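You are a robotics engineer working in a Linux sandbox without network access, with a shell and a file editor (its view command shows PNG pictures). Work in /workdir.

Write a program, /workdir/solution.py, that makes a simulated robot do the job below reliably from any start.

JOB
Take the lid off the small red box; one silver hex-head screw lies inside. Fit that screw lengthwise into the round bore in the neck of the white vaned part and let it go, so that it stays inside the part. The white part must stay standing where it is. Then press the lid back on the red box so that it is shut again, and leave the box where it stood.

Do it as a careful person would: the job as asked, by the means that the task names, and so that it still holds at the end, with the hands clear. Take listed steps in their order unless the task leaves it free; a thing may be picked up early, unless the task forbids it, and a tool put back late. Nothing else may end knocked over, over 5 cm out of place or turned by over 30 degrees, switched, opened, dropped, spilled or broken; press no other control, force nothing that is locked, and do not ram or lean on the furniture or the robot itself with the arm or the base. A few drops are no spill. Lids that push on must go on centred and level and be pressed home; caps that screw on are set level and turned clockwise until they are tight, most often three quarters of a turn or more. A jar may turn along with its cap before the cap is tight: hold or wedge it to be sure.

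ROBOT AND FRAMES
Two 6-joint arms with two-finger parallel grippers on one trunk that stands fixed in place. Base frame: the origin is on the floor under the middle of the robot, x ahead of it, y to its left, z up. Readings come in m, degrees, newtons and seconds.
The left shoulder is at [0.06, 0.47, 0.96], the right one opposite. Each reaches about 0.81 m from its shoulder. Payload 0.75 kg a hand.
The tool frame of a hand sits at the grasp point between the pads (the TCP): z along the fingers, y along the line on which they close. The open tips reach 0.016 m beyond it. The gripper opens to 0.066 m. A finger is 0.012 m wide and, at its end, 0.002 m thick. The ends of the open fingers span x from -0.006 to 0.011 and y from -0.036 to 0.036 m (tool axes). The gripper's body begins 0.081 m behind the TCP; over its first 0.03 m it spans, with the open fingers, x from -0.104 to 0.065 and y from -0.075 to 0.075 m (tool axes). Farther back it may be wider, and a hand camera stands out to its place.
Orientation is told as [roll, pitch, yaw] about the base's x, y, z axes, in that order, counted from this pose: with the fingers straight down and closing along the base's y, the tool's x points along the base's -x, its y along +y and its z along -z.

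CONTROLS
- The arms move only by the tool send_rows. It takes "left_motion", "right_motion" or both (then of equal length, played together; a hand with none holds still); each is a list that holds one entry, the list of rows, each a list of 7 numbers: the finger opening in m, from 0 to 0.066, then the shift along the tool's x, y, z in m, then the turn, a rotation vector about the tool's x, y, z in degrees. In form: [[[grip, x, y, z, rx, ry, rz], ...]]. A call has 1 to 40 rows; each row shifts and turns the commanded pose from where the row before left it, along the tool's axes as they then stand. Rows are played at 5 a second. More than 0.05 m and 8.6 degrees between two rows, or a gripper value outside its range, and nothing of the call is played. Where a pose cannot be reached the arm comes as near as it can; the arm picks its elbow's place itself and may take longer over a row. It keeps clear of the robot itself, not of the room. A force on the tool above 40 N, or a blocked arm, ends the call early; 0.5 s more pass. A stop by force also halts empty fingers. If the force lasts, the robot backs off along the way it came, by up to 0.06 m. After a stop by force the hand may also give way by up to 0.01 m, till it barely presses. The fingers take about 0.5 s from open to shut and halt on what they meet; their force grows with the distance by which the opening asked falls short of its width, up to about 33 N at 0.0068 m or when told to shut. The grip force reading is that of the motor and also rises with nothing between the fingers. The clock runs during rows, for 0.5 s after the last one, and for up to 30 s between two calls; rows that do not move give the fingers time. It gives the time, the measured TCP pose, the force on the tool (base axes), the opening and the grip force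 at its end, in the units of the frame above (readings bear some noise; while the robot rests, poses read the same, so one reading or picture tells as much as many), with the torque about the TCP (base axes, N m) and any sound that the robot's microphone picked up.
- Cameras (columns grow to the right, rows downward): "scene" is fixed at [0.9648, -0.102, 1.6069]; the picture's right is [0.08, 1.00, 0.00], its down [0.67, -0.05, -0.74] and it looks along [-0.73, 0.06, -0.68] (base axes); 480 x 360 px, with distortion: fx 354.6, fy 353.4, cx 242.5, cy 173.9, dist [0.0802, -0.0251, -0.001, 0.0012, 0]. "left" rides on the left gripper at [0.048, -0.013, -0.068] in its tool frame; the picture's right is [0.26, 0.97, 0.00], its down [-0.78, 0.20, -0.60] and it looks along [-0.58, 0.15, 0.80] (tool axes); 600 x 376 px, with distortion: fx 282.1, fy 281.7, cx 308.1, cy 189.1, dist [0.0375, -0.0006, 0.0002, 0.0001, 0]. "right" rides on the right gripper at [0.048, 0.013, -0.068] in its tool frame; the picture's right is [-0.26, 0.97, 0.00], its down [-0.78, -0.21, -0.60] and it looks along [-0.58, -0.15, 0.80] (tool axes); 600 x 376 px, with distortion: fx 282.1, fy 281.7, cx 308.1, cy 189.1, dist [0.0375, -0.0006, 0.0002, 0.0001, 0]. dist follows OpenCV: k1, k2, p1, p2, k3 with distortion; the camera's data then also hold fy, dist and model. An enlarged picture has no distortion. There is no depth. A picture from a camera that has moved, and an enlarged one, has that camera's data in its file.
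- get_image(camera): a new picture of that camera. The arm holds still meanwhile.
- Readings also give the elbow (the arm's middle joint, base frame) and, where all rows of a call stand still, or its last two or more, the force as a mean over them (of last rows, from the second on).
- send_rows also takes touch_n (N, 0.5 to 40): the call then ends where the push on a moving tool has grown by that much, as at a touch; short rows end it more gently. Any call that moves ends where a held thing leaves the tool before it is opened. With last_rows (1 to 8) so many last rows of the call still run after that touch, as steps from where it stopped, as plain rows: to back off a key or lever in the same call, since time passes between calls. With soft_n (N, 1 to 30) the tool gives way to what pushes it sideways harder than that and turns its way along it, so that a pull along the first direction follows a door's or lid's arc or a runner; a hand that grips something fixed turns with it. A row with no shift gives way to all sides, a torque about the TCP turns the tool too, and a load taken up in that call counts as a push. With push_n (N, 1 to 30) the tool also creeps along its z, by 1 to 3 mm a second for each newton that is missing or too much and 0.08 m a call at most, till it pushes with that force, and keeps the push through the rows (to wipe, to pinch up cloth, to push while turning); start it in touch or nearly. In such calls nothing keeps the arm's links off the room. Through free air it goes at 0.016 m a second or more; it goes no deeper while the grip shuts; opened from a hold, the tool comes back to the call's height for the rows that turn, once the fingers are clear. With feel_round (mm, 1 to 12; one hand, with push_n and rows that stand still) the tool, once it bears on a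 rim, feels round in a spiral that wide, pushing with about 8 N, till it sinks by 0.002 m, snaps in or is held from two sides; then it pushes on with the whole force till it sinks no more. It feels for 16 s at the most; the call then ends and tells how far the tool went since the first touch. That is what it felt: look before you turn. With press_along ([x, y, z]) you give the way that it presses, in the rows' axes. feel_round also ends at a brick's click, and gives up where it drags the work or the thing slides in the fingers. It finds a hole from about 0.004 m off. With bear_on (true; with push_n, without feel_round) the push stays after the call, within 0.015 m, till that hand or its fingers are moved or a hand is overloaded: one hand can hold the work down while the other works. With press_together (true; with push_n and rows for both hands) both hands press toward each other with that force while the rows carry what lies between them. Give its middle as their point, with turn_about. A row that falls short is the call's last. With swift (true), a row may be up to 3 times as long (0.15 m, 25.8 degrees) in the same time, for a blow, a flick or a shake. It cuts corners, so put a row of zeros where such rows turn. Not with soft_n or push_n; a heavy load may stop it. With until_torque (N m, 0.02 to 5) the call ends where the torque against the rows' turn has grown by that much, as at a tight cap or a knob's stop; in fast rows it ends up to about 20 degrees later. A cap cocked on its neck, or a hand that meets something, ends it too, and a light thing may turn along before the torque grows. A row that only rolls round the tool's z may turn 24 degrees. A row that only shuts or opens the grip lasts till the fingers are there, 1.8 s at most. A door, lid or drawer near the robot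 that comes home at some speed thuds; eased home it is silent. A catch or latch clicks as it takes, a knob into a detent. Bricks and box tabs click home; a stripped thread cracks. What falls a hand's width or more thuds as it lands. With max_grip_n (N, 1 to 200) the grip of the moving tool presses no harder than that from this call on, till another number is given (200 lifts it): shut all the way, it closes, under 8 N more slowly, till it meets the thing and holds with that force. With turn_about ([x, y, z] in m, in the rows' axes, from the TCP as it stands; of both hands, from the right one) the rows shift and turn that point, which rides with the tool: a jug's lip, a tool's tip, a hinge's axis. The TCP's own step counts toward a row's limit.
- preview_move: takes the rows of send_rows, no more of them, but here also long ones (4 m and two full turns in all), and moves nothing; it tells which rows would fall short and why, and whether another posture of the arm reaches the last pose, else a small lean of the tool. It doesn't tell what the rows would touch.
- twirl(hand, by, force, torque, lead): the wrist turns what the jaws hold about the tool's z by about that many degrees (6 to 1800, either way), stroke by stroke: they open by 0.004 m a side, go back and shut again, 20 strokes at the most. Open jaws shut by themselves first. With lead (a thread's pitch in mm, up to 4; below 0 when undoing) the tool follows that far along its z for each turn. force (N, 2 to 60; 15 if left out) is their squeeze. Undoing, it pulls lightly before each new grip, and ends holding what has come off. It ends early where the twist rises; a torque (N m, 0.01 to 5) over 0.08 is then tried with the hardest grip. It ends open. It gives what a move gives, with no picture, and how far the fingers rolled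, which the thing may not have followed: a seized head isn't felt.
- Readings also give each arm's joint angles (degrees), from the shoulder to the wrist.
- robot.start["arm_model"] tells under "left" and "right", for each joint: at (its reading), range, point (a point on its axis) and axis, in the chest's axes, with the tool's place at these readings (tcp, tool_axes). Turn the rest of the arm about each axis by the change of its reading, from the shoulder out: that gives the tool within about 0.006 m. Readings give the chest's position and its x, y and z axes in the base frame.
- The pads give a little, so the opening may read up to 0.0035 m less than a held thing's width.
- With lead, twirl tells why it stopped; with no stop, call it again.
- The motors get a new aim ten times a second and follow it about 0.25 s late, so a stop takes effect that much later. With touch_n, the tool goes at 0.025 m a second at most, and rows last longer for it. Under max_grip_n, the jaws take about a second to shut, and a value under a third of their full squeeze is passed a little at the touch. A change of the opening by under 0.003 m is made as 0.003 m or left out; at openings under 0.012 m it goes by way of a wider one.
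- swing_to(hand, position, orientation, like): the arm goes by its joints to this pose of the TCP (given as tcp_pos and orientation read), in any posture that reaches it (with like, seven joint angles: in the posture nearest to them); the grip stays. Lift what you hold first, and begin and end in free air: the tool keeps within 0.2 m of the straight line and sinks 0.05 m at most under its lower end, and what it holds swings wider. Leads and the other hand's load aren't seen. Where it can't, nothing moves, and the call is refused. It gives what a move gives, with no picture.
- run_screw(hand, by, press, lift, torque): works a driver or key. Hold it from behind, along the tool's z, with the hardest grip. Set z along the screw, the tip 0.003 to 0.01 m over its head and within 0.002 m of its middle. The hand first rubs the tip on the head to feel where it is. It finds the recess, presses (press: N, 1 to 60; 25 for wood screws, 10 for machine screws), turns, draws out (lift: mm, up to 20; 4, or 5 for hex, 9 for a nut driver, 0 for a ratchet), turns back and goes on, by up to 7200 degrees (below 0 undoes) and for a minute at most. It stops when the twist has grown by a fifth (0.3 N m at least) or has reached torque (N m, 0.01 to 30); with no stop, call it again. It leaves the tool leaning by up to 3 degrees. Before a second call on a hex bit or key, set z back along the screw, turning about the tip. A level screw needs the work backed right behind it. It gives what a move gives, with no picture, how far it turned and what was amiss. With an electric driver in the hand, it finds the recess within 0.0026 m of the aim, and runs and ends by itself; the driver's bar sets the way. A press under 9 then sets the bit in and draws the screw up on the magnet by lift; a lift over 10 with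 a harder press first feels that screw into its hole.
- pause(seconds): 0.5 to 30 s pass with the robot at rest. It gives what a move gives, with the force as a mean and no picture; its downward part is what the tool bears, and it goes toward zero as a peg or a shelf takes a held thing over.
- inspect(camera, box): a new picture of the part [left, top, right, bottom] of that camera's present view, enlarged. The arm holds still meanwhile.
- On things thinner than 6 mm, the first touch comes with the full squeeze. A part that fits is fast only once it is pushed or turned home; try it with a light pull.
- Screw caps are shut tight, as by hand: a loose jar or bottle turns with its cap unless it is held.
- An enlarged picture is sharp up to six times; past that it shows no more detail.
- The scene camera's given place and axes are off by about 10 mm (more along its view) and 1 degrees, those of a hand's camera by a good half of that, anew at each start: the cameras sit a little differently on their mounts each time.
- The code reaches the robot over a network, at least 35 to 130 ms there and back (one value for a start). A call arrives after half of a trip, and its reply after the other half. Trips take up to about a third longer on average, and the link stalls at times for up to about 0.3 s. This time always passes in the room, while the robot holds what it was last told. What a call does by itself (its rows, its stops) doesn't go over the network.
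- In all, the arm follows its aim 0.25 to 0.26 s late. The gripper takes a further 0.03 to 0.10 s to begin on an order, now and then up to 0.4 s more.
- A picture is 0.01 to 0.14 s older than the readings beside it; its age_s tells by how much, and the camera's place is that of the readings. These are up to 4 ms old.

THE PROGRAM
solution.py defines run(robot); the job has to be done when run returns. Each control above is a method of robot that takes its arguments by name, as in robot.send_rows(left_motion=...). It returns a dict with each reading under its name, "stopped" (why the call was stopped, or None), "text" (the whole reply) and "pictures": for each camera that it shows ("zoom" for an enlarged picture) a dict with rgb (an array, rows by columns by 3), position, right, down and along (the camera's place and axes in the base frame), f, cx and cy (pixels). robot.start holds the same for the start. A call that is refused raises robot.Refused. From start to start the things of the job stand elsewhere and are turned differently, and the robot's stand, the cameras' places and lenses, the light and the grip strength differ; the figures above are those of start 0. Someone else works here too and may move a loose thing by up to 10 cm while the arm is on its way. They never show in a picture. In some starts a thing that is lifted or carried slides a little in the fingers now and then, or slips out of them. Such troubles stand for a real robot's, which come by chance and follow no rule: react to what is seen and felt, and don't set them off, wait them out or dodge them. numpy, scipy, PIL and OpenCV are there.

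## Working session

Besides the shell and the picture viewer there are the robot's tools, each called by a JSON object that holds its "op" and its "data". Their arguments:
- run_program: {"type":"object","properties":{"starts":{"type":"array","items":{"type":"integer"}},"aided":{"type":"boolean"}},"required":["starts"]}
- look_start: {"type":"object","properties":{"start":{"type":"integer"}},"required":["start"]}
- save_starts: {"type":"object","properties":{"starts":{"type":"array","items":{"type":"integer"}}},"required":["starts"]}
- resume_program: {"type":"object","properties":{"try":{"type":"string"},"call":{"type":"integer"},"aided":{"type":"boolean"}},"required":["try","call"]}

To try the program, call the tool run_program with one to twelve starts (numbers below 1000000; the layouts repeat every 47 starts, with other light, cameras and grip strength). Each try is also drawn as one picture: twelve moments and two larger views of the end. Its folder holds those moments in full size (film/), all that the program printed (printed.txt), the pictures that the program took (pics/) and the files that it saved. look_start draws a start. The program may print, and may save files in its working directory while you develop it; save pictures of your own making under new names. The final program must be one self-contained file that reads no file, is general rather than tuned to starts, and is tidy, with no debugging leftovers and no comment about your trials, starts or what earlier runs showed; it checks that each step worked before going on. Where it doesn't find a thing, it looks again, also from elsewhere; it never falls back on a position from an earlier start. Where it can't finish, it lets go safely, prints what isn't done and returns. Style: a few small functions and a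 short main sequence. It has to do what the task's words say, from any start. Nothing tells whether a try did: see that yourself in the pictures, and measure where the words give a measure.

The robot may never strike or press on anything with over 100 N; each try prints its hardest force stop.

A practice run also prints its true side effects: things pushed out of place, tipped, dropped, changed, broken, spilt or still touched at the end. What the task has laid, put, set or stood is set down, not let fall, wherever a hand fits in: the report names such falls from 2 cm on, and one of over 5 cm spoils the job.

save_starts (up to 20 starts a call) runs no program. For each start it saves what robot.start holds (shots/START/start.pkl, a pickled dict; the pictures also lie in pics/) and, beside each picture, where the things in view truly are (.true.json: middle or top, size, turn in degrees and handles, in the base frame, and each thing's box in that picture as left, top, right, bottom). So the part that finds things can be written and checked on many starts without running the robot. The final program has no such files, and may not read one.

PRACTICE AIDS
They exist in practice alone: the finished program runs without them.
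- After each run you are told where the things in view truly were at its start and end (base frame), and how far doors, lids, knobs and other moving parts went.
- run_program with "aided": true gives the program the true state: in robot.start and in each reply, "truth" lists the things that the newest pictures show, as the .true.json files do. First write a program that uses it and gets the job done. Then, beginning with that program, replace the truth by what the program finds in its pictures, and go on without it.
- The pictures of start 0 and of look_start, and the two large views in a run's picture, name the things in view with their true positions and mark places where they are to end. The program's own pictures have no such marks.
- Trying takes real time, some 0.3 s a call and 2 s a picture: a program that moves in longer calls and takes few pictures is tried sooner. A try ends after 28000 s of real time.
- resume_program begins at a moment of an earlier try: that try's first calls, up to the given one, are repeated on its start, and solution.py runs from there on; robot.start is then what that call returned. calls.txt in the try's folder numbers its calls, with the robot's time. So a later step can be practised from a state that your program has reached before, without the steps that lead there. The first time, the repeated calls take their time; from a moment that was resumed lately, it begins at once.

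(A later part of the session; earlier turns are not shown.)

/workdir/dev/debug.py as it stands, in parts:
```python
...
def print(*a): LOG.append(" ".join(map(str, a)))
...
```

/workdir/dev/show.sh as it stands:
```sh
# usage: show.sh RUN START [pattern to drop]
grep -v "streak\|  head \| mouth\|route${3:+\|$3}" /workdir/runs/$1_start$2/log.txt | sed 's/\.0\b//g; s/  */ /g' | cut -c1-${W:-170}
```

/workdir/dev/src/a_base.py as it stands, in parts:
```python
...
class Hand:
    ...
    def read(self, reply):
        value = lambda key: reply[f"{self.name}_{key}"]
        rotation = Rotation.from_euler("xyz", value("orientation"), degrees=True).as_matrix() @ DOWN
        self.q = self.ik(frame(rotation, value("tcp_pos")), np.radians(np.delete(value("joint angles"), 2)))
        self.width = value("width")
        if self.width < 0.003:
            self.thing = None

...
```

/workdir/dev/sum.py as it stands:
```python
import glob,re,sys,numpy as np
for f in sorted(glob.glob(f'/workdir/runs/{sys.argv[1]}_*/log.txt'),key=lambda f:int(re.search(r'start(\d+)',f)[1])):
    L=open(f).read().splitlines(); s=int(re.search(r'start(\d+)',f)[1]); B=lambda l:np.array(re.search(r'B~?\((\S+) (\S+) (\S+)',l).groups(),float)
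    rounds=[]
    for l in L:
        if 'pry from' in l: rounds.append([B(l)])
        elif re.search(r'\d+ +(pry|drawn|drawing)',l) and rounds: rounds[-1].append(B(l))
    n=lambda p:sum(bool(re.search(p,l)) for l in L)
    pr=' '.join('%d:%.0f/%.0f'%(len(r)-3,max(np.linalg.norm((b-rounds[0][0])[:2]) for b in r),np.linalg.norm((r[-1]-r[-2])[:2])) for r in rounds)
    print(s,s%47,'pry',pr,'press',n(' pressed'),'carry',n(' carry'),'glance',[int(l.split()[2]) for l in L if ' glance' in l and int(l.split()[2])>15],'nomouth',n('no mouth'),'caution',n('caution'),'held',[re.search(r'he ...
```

```bash
cd /workdir; python3 dev/sum.py 141 | cut -c1-170; W=150 bash dev/show.sh 141 301 | cut -c1-150 | head -120
```

```text
220 32 pry 3:6/0 press 1 carry 2 glance [] nomouth 0 caution 0 held ['[-1.9,-0.1,-0.9]'] trouble 0
221 33 pry 3:7/0 press 1 carry 2 glance [] nomouth 0 caution 2 held ['[,1.9,-0.2,-0.4]'] trouble 0
222 34 pry 4:8/0 press 1 carry 2 glance [] nomouth 0 caution 0 held ['[-2.6,-0.,-3.,]'] trouble 0
223 35 pry 5:10/0 press 1 carry 2 glance [] nomouth 0 caution 0 held ['[,1.3,0.,-0.1]'] trouble 0
224 36 pry 5:13/0 press 1 carry 2 glance [] nomouth 0 caution 0 held ['[,1.,,0.,-6.1]'] trouble 0
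225 37 pry 5:17/0 press 1 carry 2 glance [] nomouth 0 caution 0 held ['[,0.5,-0.,-2.2]'] trouble 0
226 38 pry 3:12/0 press 1 carry 1 glance [] nomouth 0 caution 0 held ['[,0.6,0.1,-0.2]'] trouble 0
227 39 pry 3:14/0 press 1 carry 1 glance [] nomouth 0 caution 0 held ['[,0.,,0.3,-6.8]'] trouble 0
228 40 pry 4:12/0 press 1 carry 2 glance [] nomouth 0 caution 0 held ['[,1.,-0.,-0.]'] trouble 0
229 41 pry 3:14/0 press 1 carry 1 glance [] nomouth 0 caution 0 held ['[-1.8,0.2,-0.3]'] trouble 0
301 19 pry 10:15/15 10:15/16 10:16/17 10:16/13 10:14/9 10:14/14 4:8/0 press 1 carry 2 glance [] nomouth 0 caution 0 held ['[,0.7,-0.1,-0.,]'] trouble 2
308 26 pry 3:13/0 press 1 carry 2 glance [] nomouth 0 caution 0 held ['[-3.6,-0.1,-2.3]'] trouble 0
 45 calibrated 10 1.28 [-1.4 -0.6 0.8 2.1 0. -0.1] [-0.1 -0.8 0.7 1.3 -1.8 -0. ]
 45 done survey B(430 -167 802 y-90 t0) L(430 -167 835 y-90 t0) W(476 50 860 y-176 t0)
 46 carry right [0. 0.] 20
 58 located box right [-5.6 -0.2] -0.3 [-0. 0.1 0.2 0.7 0.3 -0. ] ('off', array([0. , 2.7]))
 65 gripped lid 0.0489 B(430 -168 803 y-90 t0) L(430 -168 835 y-90 t0) W(476 50 860 y-176 t0)
 73 plan right [ 59.6 47.9 83.1 14.8 -17.5 -80.2] 66 0
 81 located box right [-0.4 -1.9] 0.4 [ 0. 0.1 0.1 0.4 0.2 -0. ] ('off', array([0.2, 2. ]))
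 88 gripped lid 0.0489 B(435 -168 802 y-69 t0) L(435 -168 835 y-69 t0) W(476 50 860 y-176 t0)
107 located box left [4.3 2. ] 1.5 [ 0.1 -0.2 0.1 0.3 0.6 0.5] ('off', array([4.6, 5. ]))
113 pry from B(436 -169 806 y-69 t0) L(436 -169 839 y-69 t0) W(476 50 860 y-176 t0)
114 pry 5 0 4 [-0. 0.5 -0.7] B(436 -169 807 y-69 t0) L(436 -169 840 y-69 t0) W(47
115 pry 8 0 4 [3.2 1. 3.5] B(437 -170 807 y-69 t1) L(437 -170 840 y-69 t1) W(47
116 pry 9 0 4 [6.8 1.7 7.9] B(439 -173 807 y-70 t1) L(439 -173 840 y-70 t1) W(47
117 pry 9 0 4 [ 8.3 2.6 10.4] B(441 -174 809 y-70 t1) L(440 -174 842 y-70 t1) W(47
118 pry 9 0.01 4 [11.7 4.9 15.1] B(444 -176 814 y-70 t1) L(443 -176 847 y-70 t1) W(47
119 pry 9 -0.01 0 [12.9 4.4 16.2] B(444 -177 815 y-69 t1) L(444 -177 848 y-69 t1) W(47
120 pry 9 0.01 0 [14.6 4.8 17.6] B(445 -178 816 y-69 t1) L(444 -178 849 y-69 t1) W(47
121 pry 9 -0.01 0 [14.8 3.7 18. ] B(445 -179 816 y-69 t1) L(444 -179 849 y-69 t1) W(47
122 pry 9 0.01 0 [16.3 3.5 17.8] B(446 -180 817 y-69 t1) L(445 -180 849 y-69 t1) W(47
123 pry 9 -0.01 0 [16.2 2.7 18. ] B(445 -180 817 y-69 t1) L(445 -180 850 y-69 t1) W(47
123 drawing back B(445 -180 817 y-69 t1) L(445 -180 850 y-69 t1) W(47
125 drawn back B(437 -167 817 y-69 t1) L(436 -168 850 y-69 t1) W(47
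127 settled [ 1.9 1.4 15. ] B(437 -167 818 y-69 t1) L(437 -168 851 y-69 t1) W(47
132 pry from B(434 -170 803 y-69 t0) L(434 -170 835 y-69 t0) W(476 50 860 y-176 t0)
133 pry 5 0 4 [ 1. 1. -0.5] B(434 -170 803 y-69 t0) L(434 -170 835 y-69 t0) W(47
134 pry 8 0 4 [4. 1.8 1.9] B(435 -172 803 y-69 t0) L(435 -172 836 y-69 t0) W(47
135 pry 9 0 4 [5.1 2.5 3.2] B(436 -173 803 y-70 t0) L(436 -173 836 y-70 t0) W(47
136 pry 9 0 4 [6.3 0.4 3.9] B(437 -174 803 y-70 t0) L(436 -174 836 y-70 t1) W(47
137 pry 9 0.01 4 [8.4 7. 7.3] B(438 -176 803 y-70 t1) L(438 -176 836 y-70 t1) W(47
138 pry 9 -0.01 4 [ 9.9 -7.2 5.8] B(439 -177 803 y-69 t1) L(439 -177 836 y-70 t1) W(47
139 pry 9 0.01 4 [14. -0.2 10.3] B(441 -180 803 y-70 t1) L(441 -180 836 y-70 t1) W(47
140 pry 9 -0.01 4 [14.1 -0.4 10.2] B(441 -181 803 y-70 t1) L(441 -180 836 y-70 t1) W(47
141 pry 9 0.01 4 [16.2 0.7 10.8] B(443 -182 803 y-70 t1) L(442 -182 836 y-70 t1) W(47
142 pry 9 -0.01 4 [16.2 0.4 10.7] B(443 -182 803 y-70 t1) L(442 -182 836 y-70 t1) W(47
142 drawing back B(443 -182 803 y-70 t1) L(442 -182 836 y-70 t1) W(47
144 drawn back B(433 -170 803 y-69 t0) L(433 -170 836 y-69 t0) W(47
146 settled [-1.4 -1. 0. ] B(433 -170 803 y-69 t0) L(433 -170 836 y-69 t0) W(47
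151 pry from B(435 -169 808 y-69 t0) L(435 -169 840 y-69 t0) W(476 50 860 y-176 t0)
152 pry 5 0 4 [-0.3 0.2 -0.9] B(436 -169 808 y-69 t0) L(436 -169 841 y-69 t0) W(47
153 pry 8 0 4 [2.7 1.1 2.6] B(437 -170 808 y-69 t0) L(436 -170 841 y-69 t0) W(47
154 pry 9 0 4 [6.2 1.8 7.6] B(439 -173 809 y-69 t0) L(439 -173 842 y-69 t0) W(47
155 pry 9 0 4 [ 8.7 2.4 10.5] B(440 -175 809 y-69 t0) L(440 -175 842 y-69 t0) W(47
156 pry 9 0.01 4 [12.1 4.7 14.8] B(444 -177 814 y-70 t1) L(443 -177 846 y-70 t1) W(47
157 pry 9 -0.01 0 [13.2 4.6 16.8] B(444 -178 815 y-69 t1) L(444 -178 848 y-69 t1) W(47
158 pry 9 0.01 0 [14.9 5. 18.1] B(446 -179 817 y-69 t1) L(445 -179 849 y-69 t1) W(47
159 pry 9 -0.01 0 [15.4 4.1 18.4] B(445 -179 817 y-69 t1) L(445 -179 850 y-69 t1) W(47
160 pry 9 0.01 0 [17.2 4.2 18.4] B(446 -181 817 y-69 t1) L(446 -181 850 y-69 t1) W(47
161 pry 9 -0.01 0 [17.5 2.8 18.6] B(446 -181 817 y-69 t1) L(445 -181 850 y-69 t1) W(47
161 drawing back B(446 -181 817 y-69 t1) L(445 -181 850 y-69 t1) W(47
163 drawn back B(437 -167 817 y-69 t1) L(437 -167 850 y-69 t1) W(47
165 settled [ 2.3 1.8 15. ] B(438 -167 818 y-69 t1) L(437 -167 851 y-69 t1) W(47
take_lid_off: the lid did not come off
165 B(438 -167 818 y-69 t1) L(437 -167 851 y-69 t1) W(476 50 860 y-176 t0)
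178 done clear_hands B(438 -169 802 y-69 t0) L(438 -169 835 y-69 t0) W(476 50 860 y-176 t0)
178 plan right [ 60.3 48.2 82.5 22.7 -17.8 -86.7] 66 0
186 located box right [-0.9 -2.6] -1.4 [ 0. 0.1 0.2 0.4 0.2 -0. ] ('off', array([-0.1, 2.4]))
193 gripped lid 0.0489 B(436 -170 803 y-69 t0) L(437 -170 835 y-69 t0) W(476 50 860 y-176 t0)
210 located box left [3.9 0.8] 1.7 [ 0.1 -0.1 0.1 0.3 0.3 0.4] ('off', array([5.8, 5.2]))
216 pry from B(438 -171 808 y-69 t0) L(437 -171 841 y-69 t0) W(476 50 860 y-176 t0)
217 pry 5 0 4 [0.5 2.6 5.2] B(438 -171 808 y-69 t0) L(438 -171 841 y-69 t0) W(47
218 pry 8 0 4 [3.1 1.4 8.4] B(439 -173 808 y-69 t0) L(439 -173 841 y-69 t0) W(47
219 pry 9 0 4 [ 5.2 2. 10.7] B(441 -174 811 y-69 t1) L(440 -174 843 y-69 t1) W(47
220 pry 9 0 4 [ 7. 2.8 13.1] B(442 -176 813 y-69 t1) L(442 -176 846 y-69 t1) W(47
221 pry 9 0.01 0 [10.8 5.4 18.4] B(446 -178 818 y-69 t1) L(445 -178 851 y-69 t1) W(47
222 pry 9 -0.01 0 [11. 4.6 18.7] B(446 -178 818 y-69 t1) L(445 -178 851 y-69 t1) W(47
223 pry 9 0.01 0 [12.1 4.3 18.9] B(446 -179 818 y-69 t1) L(445 -179 851 y-69 t1) W(47
224 pry 9 -0.01 0 [12.2 3.7 19.6] B(446 -180 819 y-68 t1) L(445 -180 852 y-68 t1) W(47
225 pry 9 0.01 0 [13.8 3.6 19.4] B(447 -181 819 y-68 t1) L(446 -181 852 y-68 t1) W(47
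226 pry 9 -0.01 0 [13.9 2.8 19.6] B(446 -181 819 y-68 t1) L(446 -181 852 y-68 t1) W(47
226 drawing back B(446 -181 819 y-68 t1) L(446 -181 852 y-68 t1) W(47
228 drawn back B(440 -169 819 y-69 t1) L(439 -170 852 y-69 t1) W(47
230 settled [ 2.6 1.5 16.8] B(440 -169 819 y-69 t1) L(439 -169 852 y-69 t1) W(47
234 pry from B(435 -172 803 y-69 t0) L(435 -172 836 y-69 t0) W(476 50 860 y-176 t0)
235 pry 5 0 4 [ 2.2 -0.6 2.2] B(435 -173 803 y-69 t0) L(436 -173 836 y-69 t0) W(47
236 pry 8 0 4 [ 6. -0.4 4.6] B(437 -176 803 y-69 t0) L(438 -176 836 y-69 t0) W(47
237 pry 9 0 4 [ 6.8 -0.2 5.1] B(438 -177 803 y-69 t0) L(438 -177 835 y-69 t0) W(47
238 pry 9 0 4 [8.5 0.7 6.9] B(439 -178 803 y-69 t0) L(439 -178 835 y-69 t0) W(47
239 pry 9 0.01 4 [10.5 4. 9.1] B(440 -180 803 y-69 t0) L(440 -179 835 y-69 t0) W(47
240 pry 9 -0.01 4 [11.2 4. 9. ] B(440 -180 803 y-69 t0) L(440 -180 835 y-69 t0) W(47
241 pry 9 0.01 4 [12.2 4.1 9.4] B(441 -181 803 y-69 t0) L(441 -181 836 y-69 t0) W(47
242 pry 9 -0.01 4 [12.1 3.5 9.4] B(441 -181 803 y-69 t0) L(441 -181 836 y-69 t0) W(47
243 pry 9 0.01 4 [14. 3.5 9.9] B(441 -182 803 y-69 t0) L(441 -182 836 y-69 t0) W(47
244 pry 9 -0.01 4 [14. 2.9 10. ] B(441 -182 803 y-69 t0) L(441 -182 836 y-69 t0) W(47
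244 drawing back B(441 -182 803 y-69 t0) L(441 -182 836 y-69 t0) W(47
246 drawn back B(436 -175 802 y-69 t0) L(436 -175 835 y-69 t0) W(47
248 settled [ 0.4 -4.5 -0.3] B(436 -175 802 y-69 t0) L(436 -175 835 y-69 t0) W(47
253 pry from B(436 -170 804 y-69 t0) L(436 -170 837 y-69 t0) W(476 50 860 y-176 t0)
254 pry 5 0 4 [ 1.8 3.7 -0.4] B(436 -172 804 y-69 t0) L(437 -171 837 y-69 t0) W(47
255 pry 8 0 4 [3.6 0. 0.4] B(437 -173 804 y-69 t0) L(438 -173 837 y-69 t0) W(47
256 pry 9 0 4 [ 7.7 -0.4 5.2] B(440 -176 804 y-69 t0) L(440 -176 837 y-69 t0) W(47
257 pry 9 0 4 [9.2 0.1 5.6] B(441 -177 804 y-69 t0) L(441 -177 837 y-69 t1) W(47
258 pry 9 0.01 4 [10.8 1.2 6. ] B(442 -178 804 y-70 t0) L(442 -178 837 y-70 t1) W(47
259 pry 9 -0.01 4 [10.8 0.8 5.8] B(442 -178 804 y-69 t1) L(442 -178 837 y-69 t1) W(47
260 pry 9 0.01 4 [13.2 2. 6.1] B(443 -180 804 y-69 t1) L(443 -180 837 y-69 t1) W(47
261 pry 9 -0.01 4 [13.3 1.5 5.9] B(443 -180 804 y-69 t1) L(443 -180 837 y-69 t1) W(47
262 pry 9 0.01 4 [15.1 2.3 6.5] B(444 -181 804 y-69 t1) L(444 -181 837 y-69 t1) W(47
263 pry 9 -0.01 4 [15.1 1.7 6.5] B(444 -181 804 y-69 t1) L(444 -181 837 y-69 t1) W(47
263 drawing back B(444 -181 804 y-69 t1) L(444 -181 837 y-69 t1) W(47
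265 drawn back B(435 -170 804 y-69 t1) L(436 -170 837 y-69 t1) W(47
267 settled [-0.2 0.7 0.6] B(435 -170 804 y-69 t1) L(436 -170 836 y-69 t1) W(47
take_lid_off: the lid did not come off
267 B(435 -170 804 y-69 t1) L(436 -170 836 y-69 t1) W(476 50 860 y-176 t0)
280 done clear_hands B(436 -169 802 y-69 t0) L(436 -169 835 y-69 t0) W(476 50 860 y-176 t0)
280 plan right [ 60.3 48.6 81.6 24.1 -17.4 -88. ] 66 0
288 located box right [-5.1 -1.5] -1.2 [-0. 0.1 0.2 0.4 0.3 -0. ] ('off', array([0.1, 1.8]))
293 gripped lid 0.0489 B(435 -168 803 y-69 t0) L(435 -169 836 y-69 t0) W(476 50 860 y-176 t0)
310 located box left [5.1 3.8] 1.6 [0.1 0. 0.1 0.4 0.3 0.6] ('off', array([5.2, 5.6]))
316 pry from B(438 -169 811 y-69 t1) L(438 -169 844 y-69 t1) W(476 50 860 y-176 t0)
317 pry 5 0 4 [ 0.1 2. -0.7] B(438 -169 812 y-69 t1) L(438 -169 844 y-69 t1) W(47
318 pry 8 0 4 [2.3 2.3 1.8] B(439 -169 812 y-69 t1) L(439 -170 845 y-69 t1) W(47
319 pry 9 0 4 [6.3 1.3 7. ] B(441 -172 812 y-69 t1) L(441 -172 845 y-69 t1) W(47
 TEXT 320 heard: pop
320 pry 9 0 4 [ 9.1 0.9 10.4] B(443 -173 802 y-68 t0) L(442 -173 847 y-69 t1) W(47
320 drawing back B(443 -173 802 y-68 t0) L(442 -173 847 y-69 t1) W(47
322 drawn back B(443 -173 802 y-68 t0) L(439 -169 848 y-69 t1) W(47
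324 settled [ 2.6 0.3 10.8] B(443 -173 802 y-68 t0) L(439 -169 848 y-69 t1) W(47
325 lifted B(443 -173 802 y-68 t0) L(439 -168 875 y-69 t1) W(476 50 860 y-176 t0)
331 laid lid [ 100. -100.] B(443 -173 802 y-68 t0) L(541 -271 790 y23 t0) W(476 50 860 y-176 t0)
334 done take_lid_off B(443 -173 802 y-68 t0) L(542 -270 790 y23 t0) W(476 50 860 y-176 t0)
337 screw True [-0.2 9.7] -0.3 B(443 -173 802 y-68 t0) L(542 -270 790 y23 t0) S(439 -163 793 y-68 t0) W(476 50 860 y-176 t0)
```

```bash
cd /workdir && W=150 bash dev/show.sh 141 229 | cut -c1-150 | head -70; grep -h glance runs/141_*/log.txt | head
```

```text
 45 poor sight 6
 96 calibrated 7 0.57 [-2.8 -0.9 0.7 6.5 0.3 4.7] [ 0.4 0.3 -0.1 -1.6 -0.7 4.9]
 96 done survey B(430 52 802 y-90 t0) L~(430 52 835 y-90 t0) W(353 188 860 y97 t0)
 97 plan left [ 35.1 46. 91. -78.1 -51.8 135.2] 70 0
109 located box left [0.1 0.1] 0.2 [ 0. 0.1 0. 0.1 -0. -0. ] ('off', array([ 4.3, -0.1]))
115 gripped lid 0.049 B(430 52 803 y-90 t0) L(431 52 836 y-90 t0) W(353 188 860 y97 t0)
118 located box right [-1.4 -0.1] -0.2 [-0. 0. -0. -0.3 0.4 -0.3] ('off', array([ 2.9, -0.1]))
124 pry from B(430 52 810 y-90 t0) L(430 52 842 y-90 t0) W(353 188 860 y97 t0)
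125 pry 5 0 4 [ 1. -2.6 0.9] B(431 53 810 y-90 t0) L(431 53 843 y-90 t0) W(353 
126 pry 8 0 4 [ 4.3 -2.7 1.9] B(434 56 811 y-90 t1) L(434 56 843 y-90 t1) W(353 
 TEXT 127 heard: pop
127 pry 9 0 4 [12.9 5. 2.7] B(434 65 802 y-91 t0) L(431 53 844 y-90 t1) W(353 
127 drawing back B(434 65 802 y-91 t0) L(431 53 844 y-90 t1) W(353 
129 drawn back B(434 65 802 y-91 t0) L(431 52 845 y-90 t0) W(353 
131 settled [1.2 0. 8.7] B(434 65 802 y-91 t0) L(431 51 846 y-90 t0) W(353 
132 lifted B(434 65 802 y-91 t0) L(432 51 874 y-90 t0) W(353 188 860 y97 t0)
146 laid lid [ 60. 160.] B(434 65 802 y-91 t0) L(491 219 790 y-90 t0) S(434 80 793 y-91 t0) W(353 188 860 y97 t0)
149 done take_lid_off B(434 65 802 y-91 t0) L(491 224 790 y-90 t0) S(434 80 793 y-91 t0) W(353 188 860 y97 t0)
163 screw True [-0.9 16.4] -0.7 B(434 65 802 y-91 t0) L(491 224 790 y-90 t0) S(434 80 793 y-91 t0) W(353 188 860 y97 t0)
174 located box left [ 8. -0.7] -0.5 [ 0.1 0.3 0. -0.3 -0.3 0. ] ('off', array([ 4.9, -0.7]))
181 at screw left [ 0.2 -12. 17.1] [ -1.3 0. -57. ] [-1.1 1.6 -1.6] B(434 65 802 y-91 t0) L(491 224 790 y-90 t0) S(434 80 793 y-91 t0) W(353 188 860 y
183 gripped screw 0.0083 B(434 65 802 y-91 t0) L(491 224 790 y-90 t0) S(432 80 794 y-93 t1) W(353 188 860 y97 t0)
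197 over bore B(434 65 802 y-91 t0) L(491 224 790 y-90 t0) S(353 186 983 y-7 t82) W(353 188 860 y97 t0)
199 in bore 0.0083 [ 0.3 0.8 -2.9] B(434 65 802 y-91 t0) L(491 224 790 y-90 t0) S(353 187 948 y-8 t81) W(353 188 860 y97 t0)
201 released 0.0262 B(434 65 802 y-91 t0) L(491 224 790 y-90 t0) S(352 190 834 y87 t95) W(353 188 860 y97 t0)
202 released 0 B(434 65 802 y-91 t0) L(491 224 790 y-90 t0) S(352 190 834 y89 t94) W(353 188 860 y97 t0)
210 clutter [5, 0, 0, 0]
210 done fit_screw B(434 65 802 y-91 t0) L(491 224 790 y-90 t0) S~(352 190 834 y89 t94) W(353 188 860 y97 t0)
212 shutting left 0
224 located box left [-2.3 0.3] -0 [-0. 0.2 0.1 0.3 -0.1 -0. ] ('off', array([ 2.7, -0.4]))
244 located lid left [0.3 4.6] 0.1 [ 0.1 0.1 0. 0.2 -0.1 -0. ] ('off', array([1.3, 0.9]))
251 gripped lid 0.049 B(434 65 802 y-91 t0) L(487 224 790 y-90 t0) S~(352 190 834 y89 t94) W(353 188 860 y97 t0)
254 held lid [-1.8 0.2 -0.3] [-0.3 -0.4 0. ] [0.1 0.1 0.2]
257 landed [-0.3 -1. -0.8] B(433 64 802 y-91 t0) L(433 63 836 y-91 t0) S~(352 1
 TEXT 260 heard: snap
260 pressed 14 [-0.5 -0.4 -1.8] B(432 64 802 y-91 t0) L(432 64 835 y-91 t0) S~(352 1
263 done put_lid_on B(433 64 802 y-91 t0) L(433 64 835 y-92 t0) S~(352 190 834 y89 t94) W(353 188 860 y97 t0)
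276 located box left [ 0. -0.8] -0.6 [-0. 0.1 0. 0.2 -0. 0. ] ('off', array([ 3.7, -0.2]))
278 carry left [ -2.4 -11.8] 1
290 located box left [ 0.1 -0.6] -0 [-0. 0.1 0. 0.3 -0.1 0. ] ('off', array([ 3.8, -0.9]))
297 gripped lid 0.049 B(431 62 803 y-91 t0) L(431 62 835 y-91 t0) S~(352 190 834 y89 t94) W(353 188 860 y97 t0)
313 located box left [-0.6 -0.7] 0.1 [-0. 0.1 0. 0.1 -0.1 -0. ] ('off', array([4.6, 0.2]))
316 done put_box_back B(429 51 802 y-90 t0) L~(429 51 835 y-90 t0) S~(352 190 834 y89 t94) W(353 188 860 y97 t0)
318 done withdraw B(429 51 802 y-90 t0) L~(429 51 835 y-90 t0) S~(352 190 834 y89 t94) W(353 188 860 y97 t0)
Done.
cpu 38 sim 655.2 calls 318
```

```bash
cd /workdir && python3 - <<'EOF'
import glob,re,collections
C=collections.defaultdict(list)
for f in sorted(glob.glob('runs/1[1234][0-9]_start*/log.txt')):
    L=open(f).read().splitlines(); cur=None
    for l in L:
        m=re.match(r'\s*\d+ plan (\w+) \[(.*)\] (\d+) (\d+)',l)
        if m: cur=[f.split('/')[1],int(m[3]),int(m[4]),m[1],0,False,m[2]]; C[(int(m[3]))].append(cur)
        if cur and 'pry from' in l: cur[4]+=1
        if cur and 'heard: pop' in l: cur[5]=True; cur=None
for k,v in sorted(C.items()):
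    print(k,len(v),sorted(collections.Counter((x[4],x[5]) for x in v).items()))
    for x in v:
        if k<70 or x[4]>1: print('    ',x)
EOF
```

```text
62 27 [((0, False), 1), ((1, True), 24), ((3, False), 2)]
     ['122_start108', 62, 12, 'right', 1, True, ' 54.6  31.8 115.3  23.8 -30.6 -59.5']
     ['123_start125', 62, 12, 'right', 1, True, ' 53.7  30.8 117.7  20.1 -31.6 -56.8']
     ['124_start126', 62, 0, 'right', 1, True, ' 61.5  38.1 101.3  15.7 -22.  -56.6']
     ['124_start130', 62, 0, 'right', 1, True, ' 55.1  45.6  85.1  44.7 -16.7 -82.2']
     ['124_start133', 62, 0, 'right', 1, True, ' 65.6  45.9  84.7  63.6 -22.7 -95.5']
     ['125_start134', 62, 0, 'right', 1, True, ' 56.5  37.7 102.3  33.2 -24.8 -68.5']
     ['125_start139', 62, 0, 'right', 1, True, ' 66.2  58.   59.1 -82.   21.   48. ']
     ['126_start142', 62, 0, 'right', 1, True, ' 56.4  38.1 101.3 -12.2 -21.8 -36.1']
     ['126_start149', 62, 0, 'right', 1, True, ' 46.2  41.6  93.7 -62.2 -28.3  -0.2']
     ['127_start150', 62, 12, 'right', 1, True, ' 58.   41.1  94.9  41.6 -22.1 -76.6']
     ['127_start164', 62, 0, 'right', 1, True, ' 45.7  31.9 115.3 -30.2 -31.6 -27. ']
     ['128_start130', 62, 0, 'right', 3, False, ' 55.1  45.6  85.1  44.6 -16.7 -82.1']
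     ['128_start130', 62, 0, 'right', 1, True, ' 55.5  45.2  86.1  43.9 -17.2 -81.2']
     ['130_start172', 62, 12, 'right', 1, True, ' 53.3  30.5 118.3  18.  -31.7 -55.5']
     ['132_start168', 62, 0, 'right', 1, True, ' 55.2  45.2  86.1  43.4 -17.1 -80.9']
     ['134_start180', 62, 0, 'right', 3, False, ' 65.5  46.   84.4  64.3 -22.6 -96.2']
     ['134_start180', 62, 0, 'right', 1, True, ' 65.8  45.7  84.9  64.5 -23.1 -96. ']
     ['134_start181', 62, 0, 'right', 0, False, ' 56.2  37.6 102.4  30.4 -24.3 -66.7']
     ['134_start181', 62, 12, 'right', 1, True, ' 69.5  52.5  70.7 -75.8  57.   68.1']
     ['134_start186', 62, 0, 'right', 1, True, ' 66.4  59.3  56.6 -78.7  21.2  44.5']
     ['134_start187', 62, 0, 'right', 1, True, ' 63.2  38.8  99.8  45.8 -26.2 -77.6']
     ['135_start196', 62, 0, 'right', 1, True, ' 50.9  39.9  97.5 -27.3 -21.1 -24.5']
     ['136_start212', 62, 12, 'right', 1, True, ' 52.2  30.9 117.4  17.5 -31.1 -55.4']
     ['136_start215', 62, 0, 'right', 1, True, ' 55.1  45.3  85.7  43.6 -16.9 -81.2']
     ['136_start219', 62, 12, 'right', 1, True, ' 41.3  32.4 113.9 -35.7 -31.8 -23.6']
     ['141_start220', 62, 0, 'right', 1, True, ' 61.4  38.4 100.8  15.7 -21.8 -56.7']
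     ['141_start224', 62, 0, 'right', 1, True, ' 55.   45.4  85.7  42.2 -16.6 -80.1']
66 47 [((0, False), 2), ((1, True), 41), ((2, True), 2), ((3, False), 2)]
     ['114_start23', 66, 0, 'right', 1, True, ' 47.1  32.7 117.5 -23.6 -37.8  80.5']
     ['114_start4', 66, 0, 'right', 1, True, ' 41.8  35.2 111.4 -49.2 -40.2 -41. ']
     ['116_start103', 66, 0, 'right', 1, True, ' 53.4  41.2  97.9  -3.4 -25.1 -65.6']
     ['116_start105', 66, 0, 'right', 1, True, '  66.6   43.3   93.3   59.6  -34.1 -108.5']
     ['116_start106', 66, 0, 'right', 1, True, ' 59.7  51.6  75.3  53.1 -19.4  23.5']
     ['116_start107', 66, 0, 'right', 2, True, ' 48.1  47.3  84.6 -60.3 -28.8 113.1']
     ['122_start109', 66, 0, 'right', 1, True, '  66.2   42.    96.2   56.3  -34.3 -105.5']
     ['122_start110', 66, 0, 'right', 1, True, ' 42.   40.2 100.1 -56.8 -36.8 -32.2']
     ['122_start111', 66, 0, 'right', 1, True, ' 37.6  53.3  71.7  81.   58.7 -49.6']
     ['122_start113', 66, 0, 'right', 1, True, ' 60.   47.7  83.5  16.7 -17.9 -81.8']
     ['122_start115', 66, 0, 'right', 2, True, ' 45.3  35.8 110.3 -47.2 -38.9 -41.4']
     ['123_start116', 66, 0, 'right', 0, False, ' 53.8  56.4  65.  -72.5 -19.4  -5.1']
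     ['123_start116', 66, 0, 'right', 1, True, ' 54.   56.1  65.6 -71.4 -19.3  -6.2']
     ['123_start124', 66, 0, 'right', 1, True, ' 55.3  40.4  99.7  -2.3 -26.1 -66.5']
     ['124_start127', 66, 0, 'right', 1, True, '  71.4   58.9   59.9   74.8  -14.7 -136. ']
     ['124_start128', 66, 0, 'right', 1, True, ' 57.9  45.   89.5   8.3 -20.6 -74.5']
     ['125_start140', 66, 12, 'right', 1, True, ' 65.7  52.4  73.6  52.9 -18.   22.9']
     ['126_start144', 66, 0, 'right', 1, True, ' 55.7  57.5  62.7 -73.4 -17.3  -3. ']
     ['126_start145', 66, 0, 'right', 1, True, ' 41.7  35.4 111.  -50.  -40.2 -40.4']
     ['126_start147', 66, 0, 'right', 1, True, ' 56.1  33.9 114.8  21.5 -35.9  55.9']
     ['127_start152', 66, 0, 'right', 1, True, '  66.6   43.1   93.6   59.1  -34.  -108.1']
     ['127_start154', 66, 0, 'right', 1, True, ' 47.8  47.4  84.3 -61.4 -29.1 113.9']
     ['127_start156', 66, 0, 'right', 1, True, '  66.7   41.9   96.4   57.5  -34.9 -106. ']
     ['128_start115', 66, 0, 'right', 1, True, ' 45.4  35.7 110.4 -47.  -38.9 -41.6']
     ['129_start115', 66, 0, 'right', 1, True, ' 47.3  35.7 110.3 -37.9 -36.4  90. ']
     ['129_start168', 66, 0, 'right', 1, True, ' 53.8  48.7  81.4  35.3 -19.   39.1']
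     ['130_start168', 66, 0, 'right', 1, True, ' 53.6  48.6  81.7  34.3 -18.9  39.9']
     ['130_start171', 66, 0, 'right', 1, True, ' 55.5  40.2 100.2  -0.8 -26.3 -67.5']
     ['131_start175', 66, 0, 'right', 0, False, ' 58.3  45.1  89.2  10.1 -20.5 -76. ']
     ['131_start175', 66, 0, 'right', 1, True, '  68.    47.8   83.4   68.2  -32.3 -118. ']
     ['132_start174', 66, 0, 'right', 1, True, '  71.1   59.4   58.7   77.4  -14.7 -138.5']
     ['132_start175', 66, 0, 'right', 1, True, ' 58.2  45.1  89.3   9.2 -20.5 -75.3']
     ['134_start177', 66, 0, 'right', 1, True, ' 56.6  45.9  87.6  35.8 -22.7  40.3']
     ['135_start189', 66, 0, 'right', 1, True, ' 62.7  38.2 104.7  14.6 -29.5 -77.6']
     ['135_start192', 66, 0, 'right', 1, True, ' 42.2  35.3 111.4 -49.4 -40.3  95.1']
     ['135_start194', 66, 0, 'right', 1, True, ' 56.4  33.9 114.8  23.1 -36.1  55.1']
     ['135_start199', 66, 0, 'right', 1, True, '  66.6   43.3   93.3   59.4  -33.9 -108.5']
     ['136_start210', 66, 0, 'right', 1, True, ' 53.6  57.   63.8 -74.4 -19.3  -3.2']
     ['136_start211', 66, 0, 'right', 1, True, ' 44.   36.7 107.9 -50.  -38.5 -39. ']
     ['136_start214', 66, 0, 'right', 1, True, ' 47.7  46.2  87.  -58.6 -29.6 -25. ']
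     ['136_start218', 66, 0, 'right', 1, True, ' 55.1  40.3  99.8  -3.1 -26.2 -65.9']
     ['141_start222', 66, 0, 'right', 1, True, ' 58.2  45.   89.4  10.  -20.6 -75.9']
     ['141_start223', 66, 0, 'right', 1, True, ' 52.8  44.1  91.5 -38.7 -25.7 -39.4']
     ['141_start228', 66, 0, 'right', 1, True, ' 56.3  43.8  92.2  32.  -24.7  44.2']
     ['141_start301', 66, 0, 'right', 3, False, ' 59.6  47.9  83.1  14.8 -17.5 -80.2']
     ['141_start301', 66, 0, 'right', 3, False, ' 60.3  48.2  82.5  22.7 -17.8 -86.7']
     ['141_start301', 66, 0, 'right', 1, True, ' 60.3  48.6  81.6  24.1 -17.4 -88. ']
70 79 [((0, False), 8), ((1, True), 69), ((3, False), 1), ((3, True), 1)]
     ['122_start104', 70, 12, 'left', 3, True, ' 33.8  38.1 109.4 -73.  -56.  123. ']
     ['127_start153', 70, 0, 'right', 3, False, '  68.4   57.5   65.8   78.2  -36.3 -150.6']
```

```bash
cd /workdir && cat dev/build.sh && wc -l dev/src/*.py && bash dev/build.sh final && wc solution.py && grep -nE "note\(|state\(|dbg|truth|watch\(robot\)" solution.py | head
```

```text
cd /workdir
if [ "$1" = final ]; then cat dev/src/[a-s]_*.py | grep -v '# dbg$' > solution.py; else cat dev/src/[a-s]_*.py dev/debug.py $2 > solution.py; fi
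python3 -c "import ast;ast.parse(open('solution.py').read())"; wc -l solution.py
  361 dev/src/a_base.py
  324 dev/src/b_see.py
  264 dev/src/c_room.py
  219 dev/src/d_plan.py
  194 dev/src/e_look.py
  392 dev/src/f_job.py
 1754 total
1716 solution.py
 1716 10480 82737 solution.py
```

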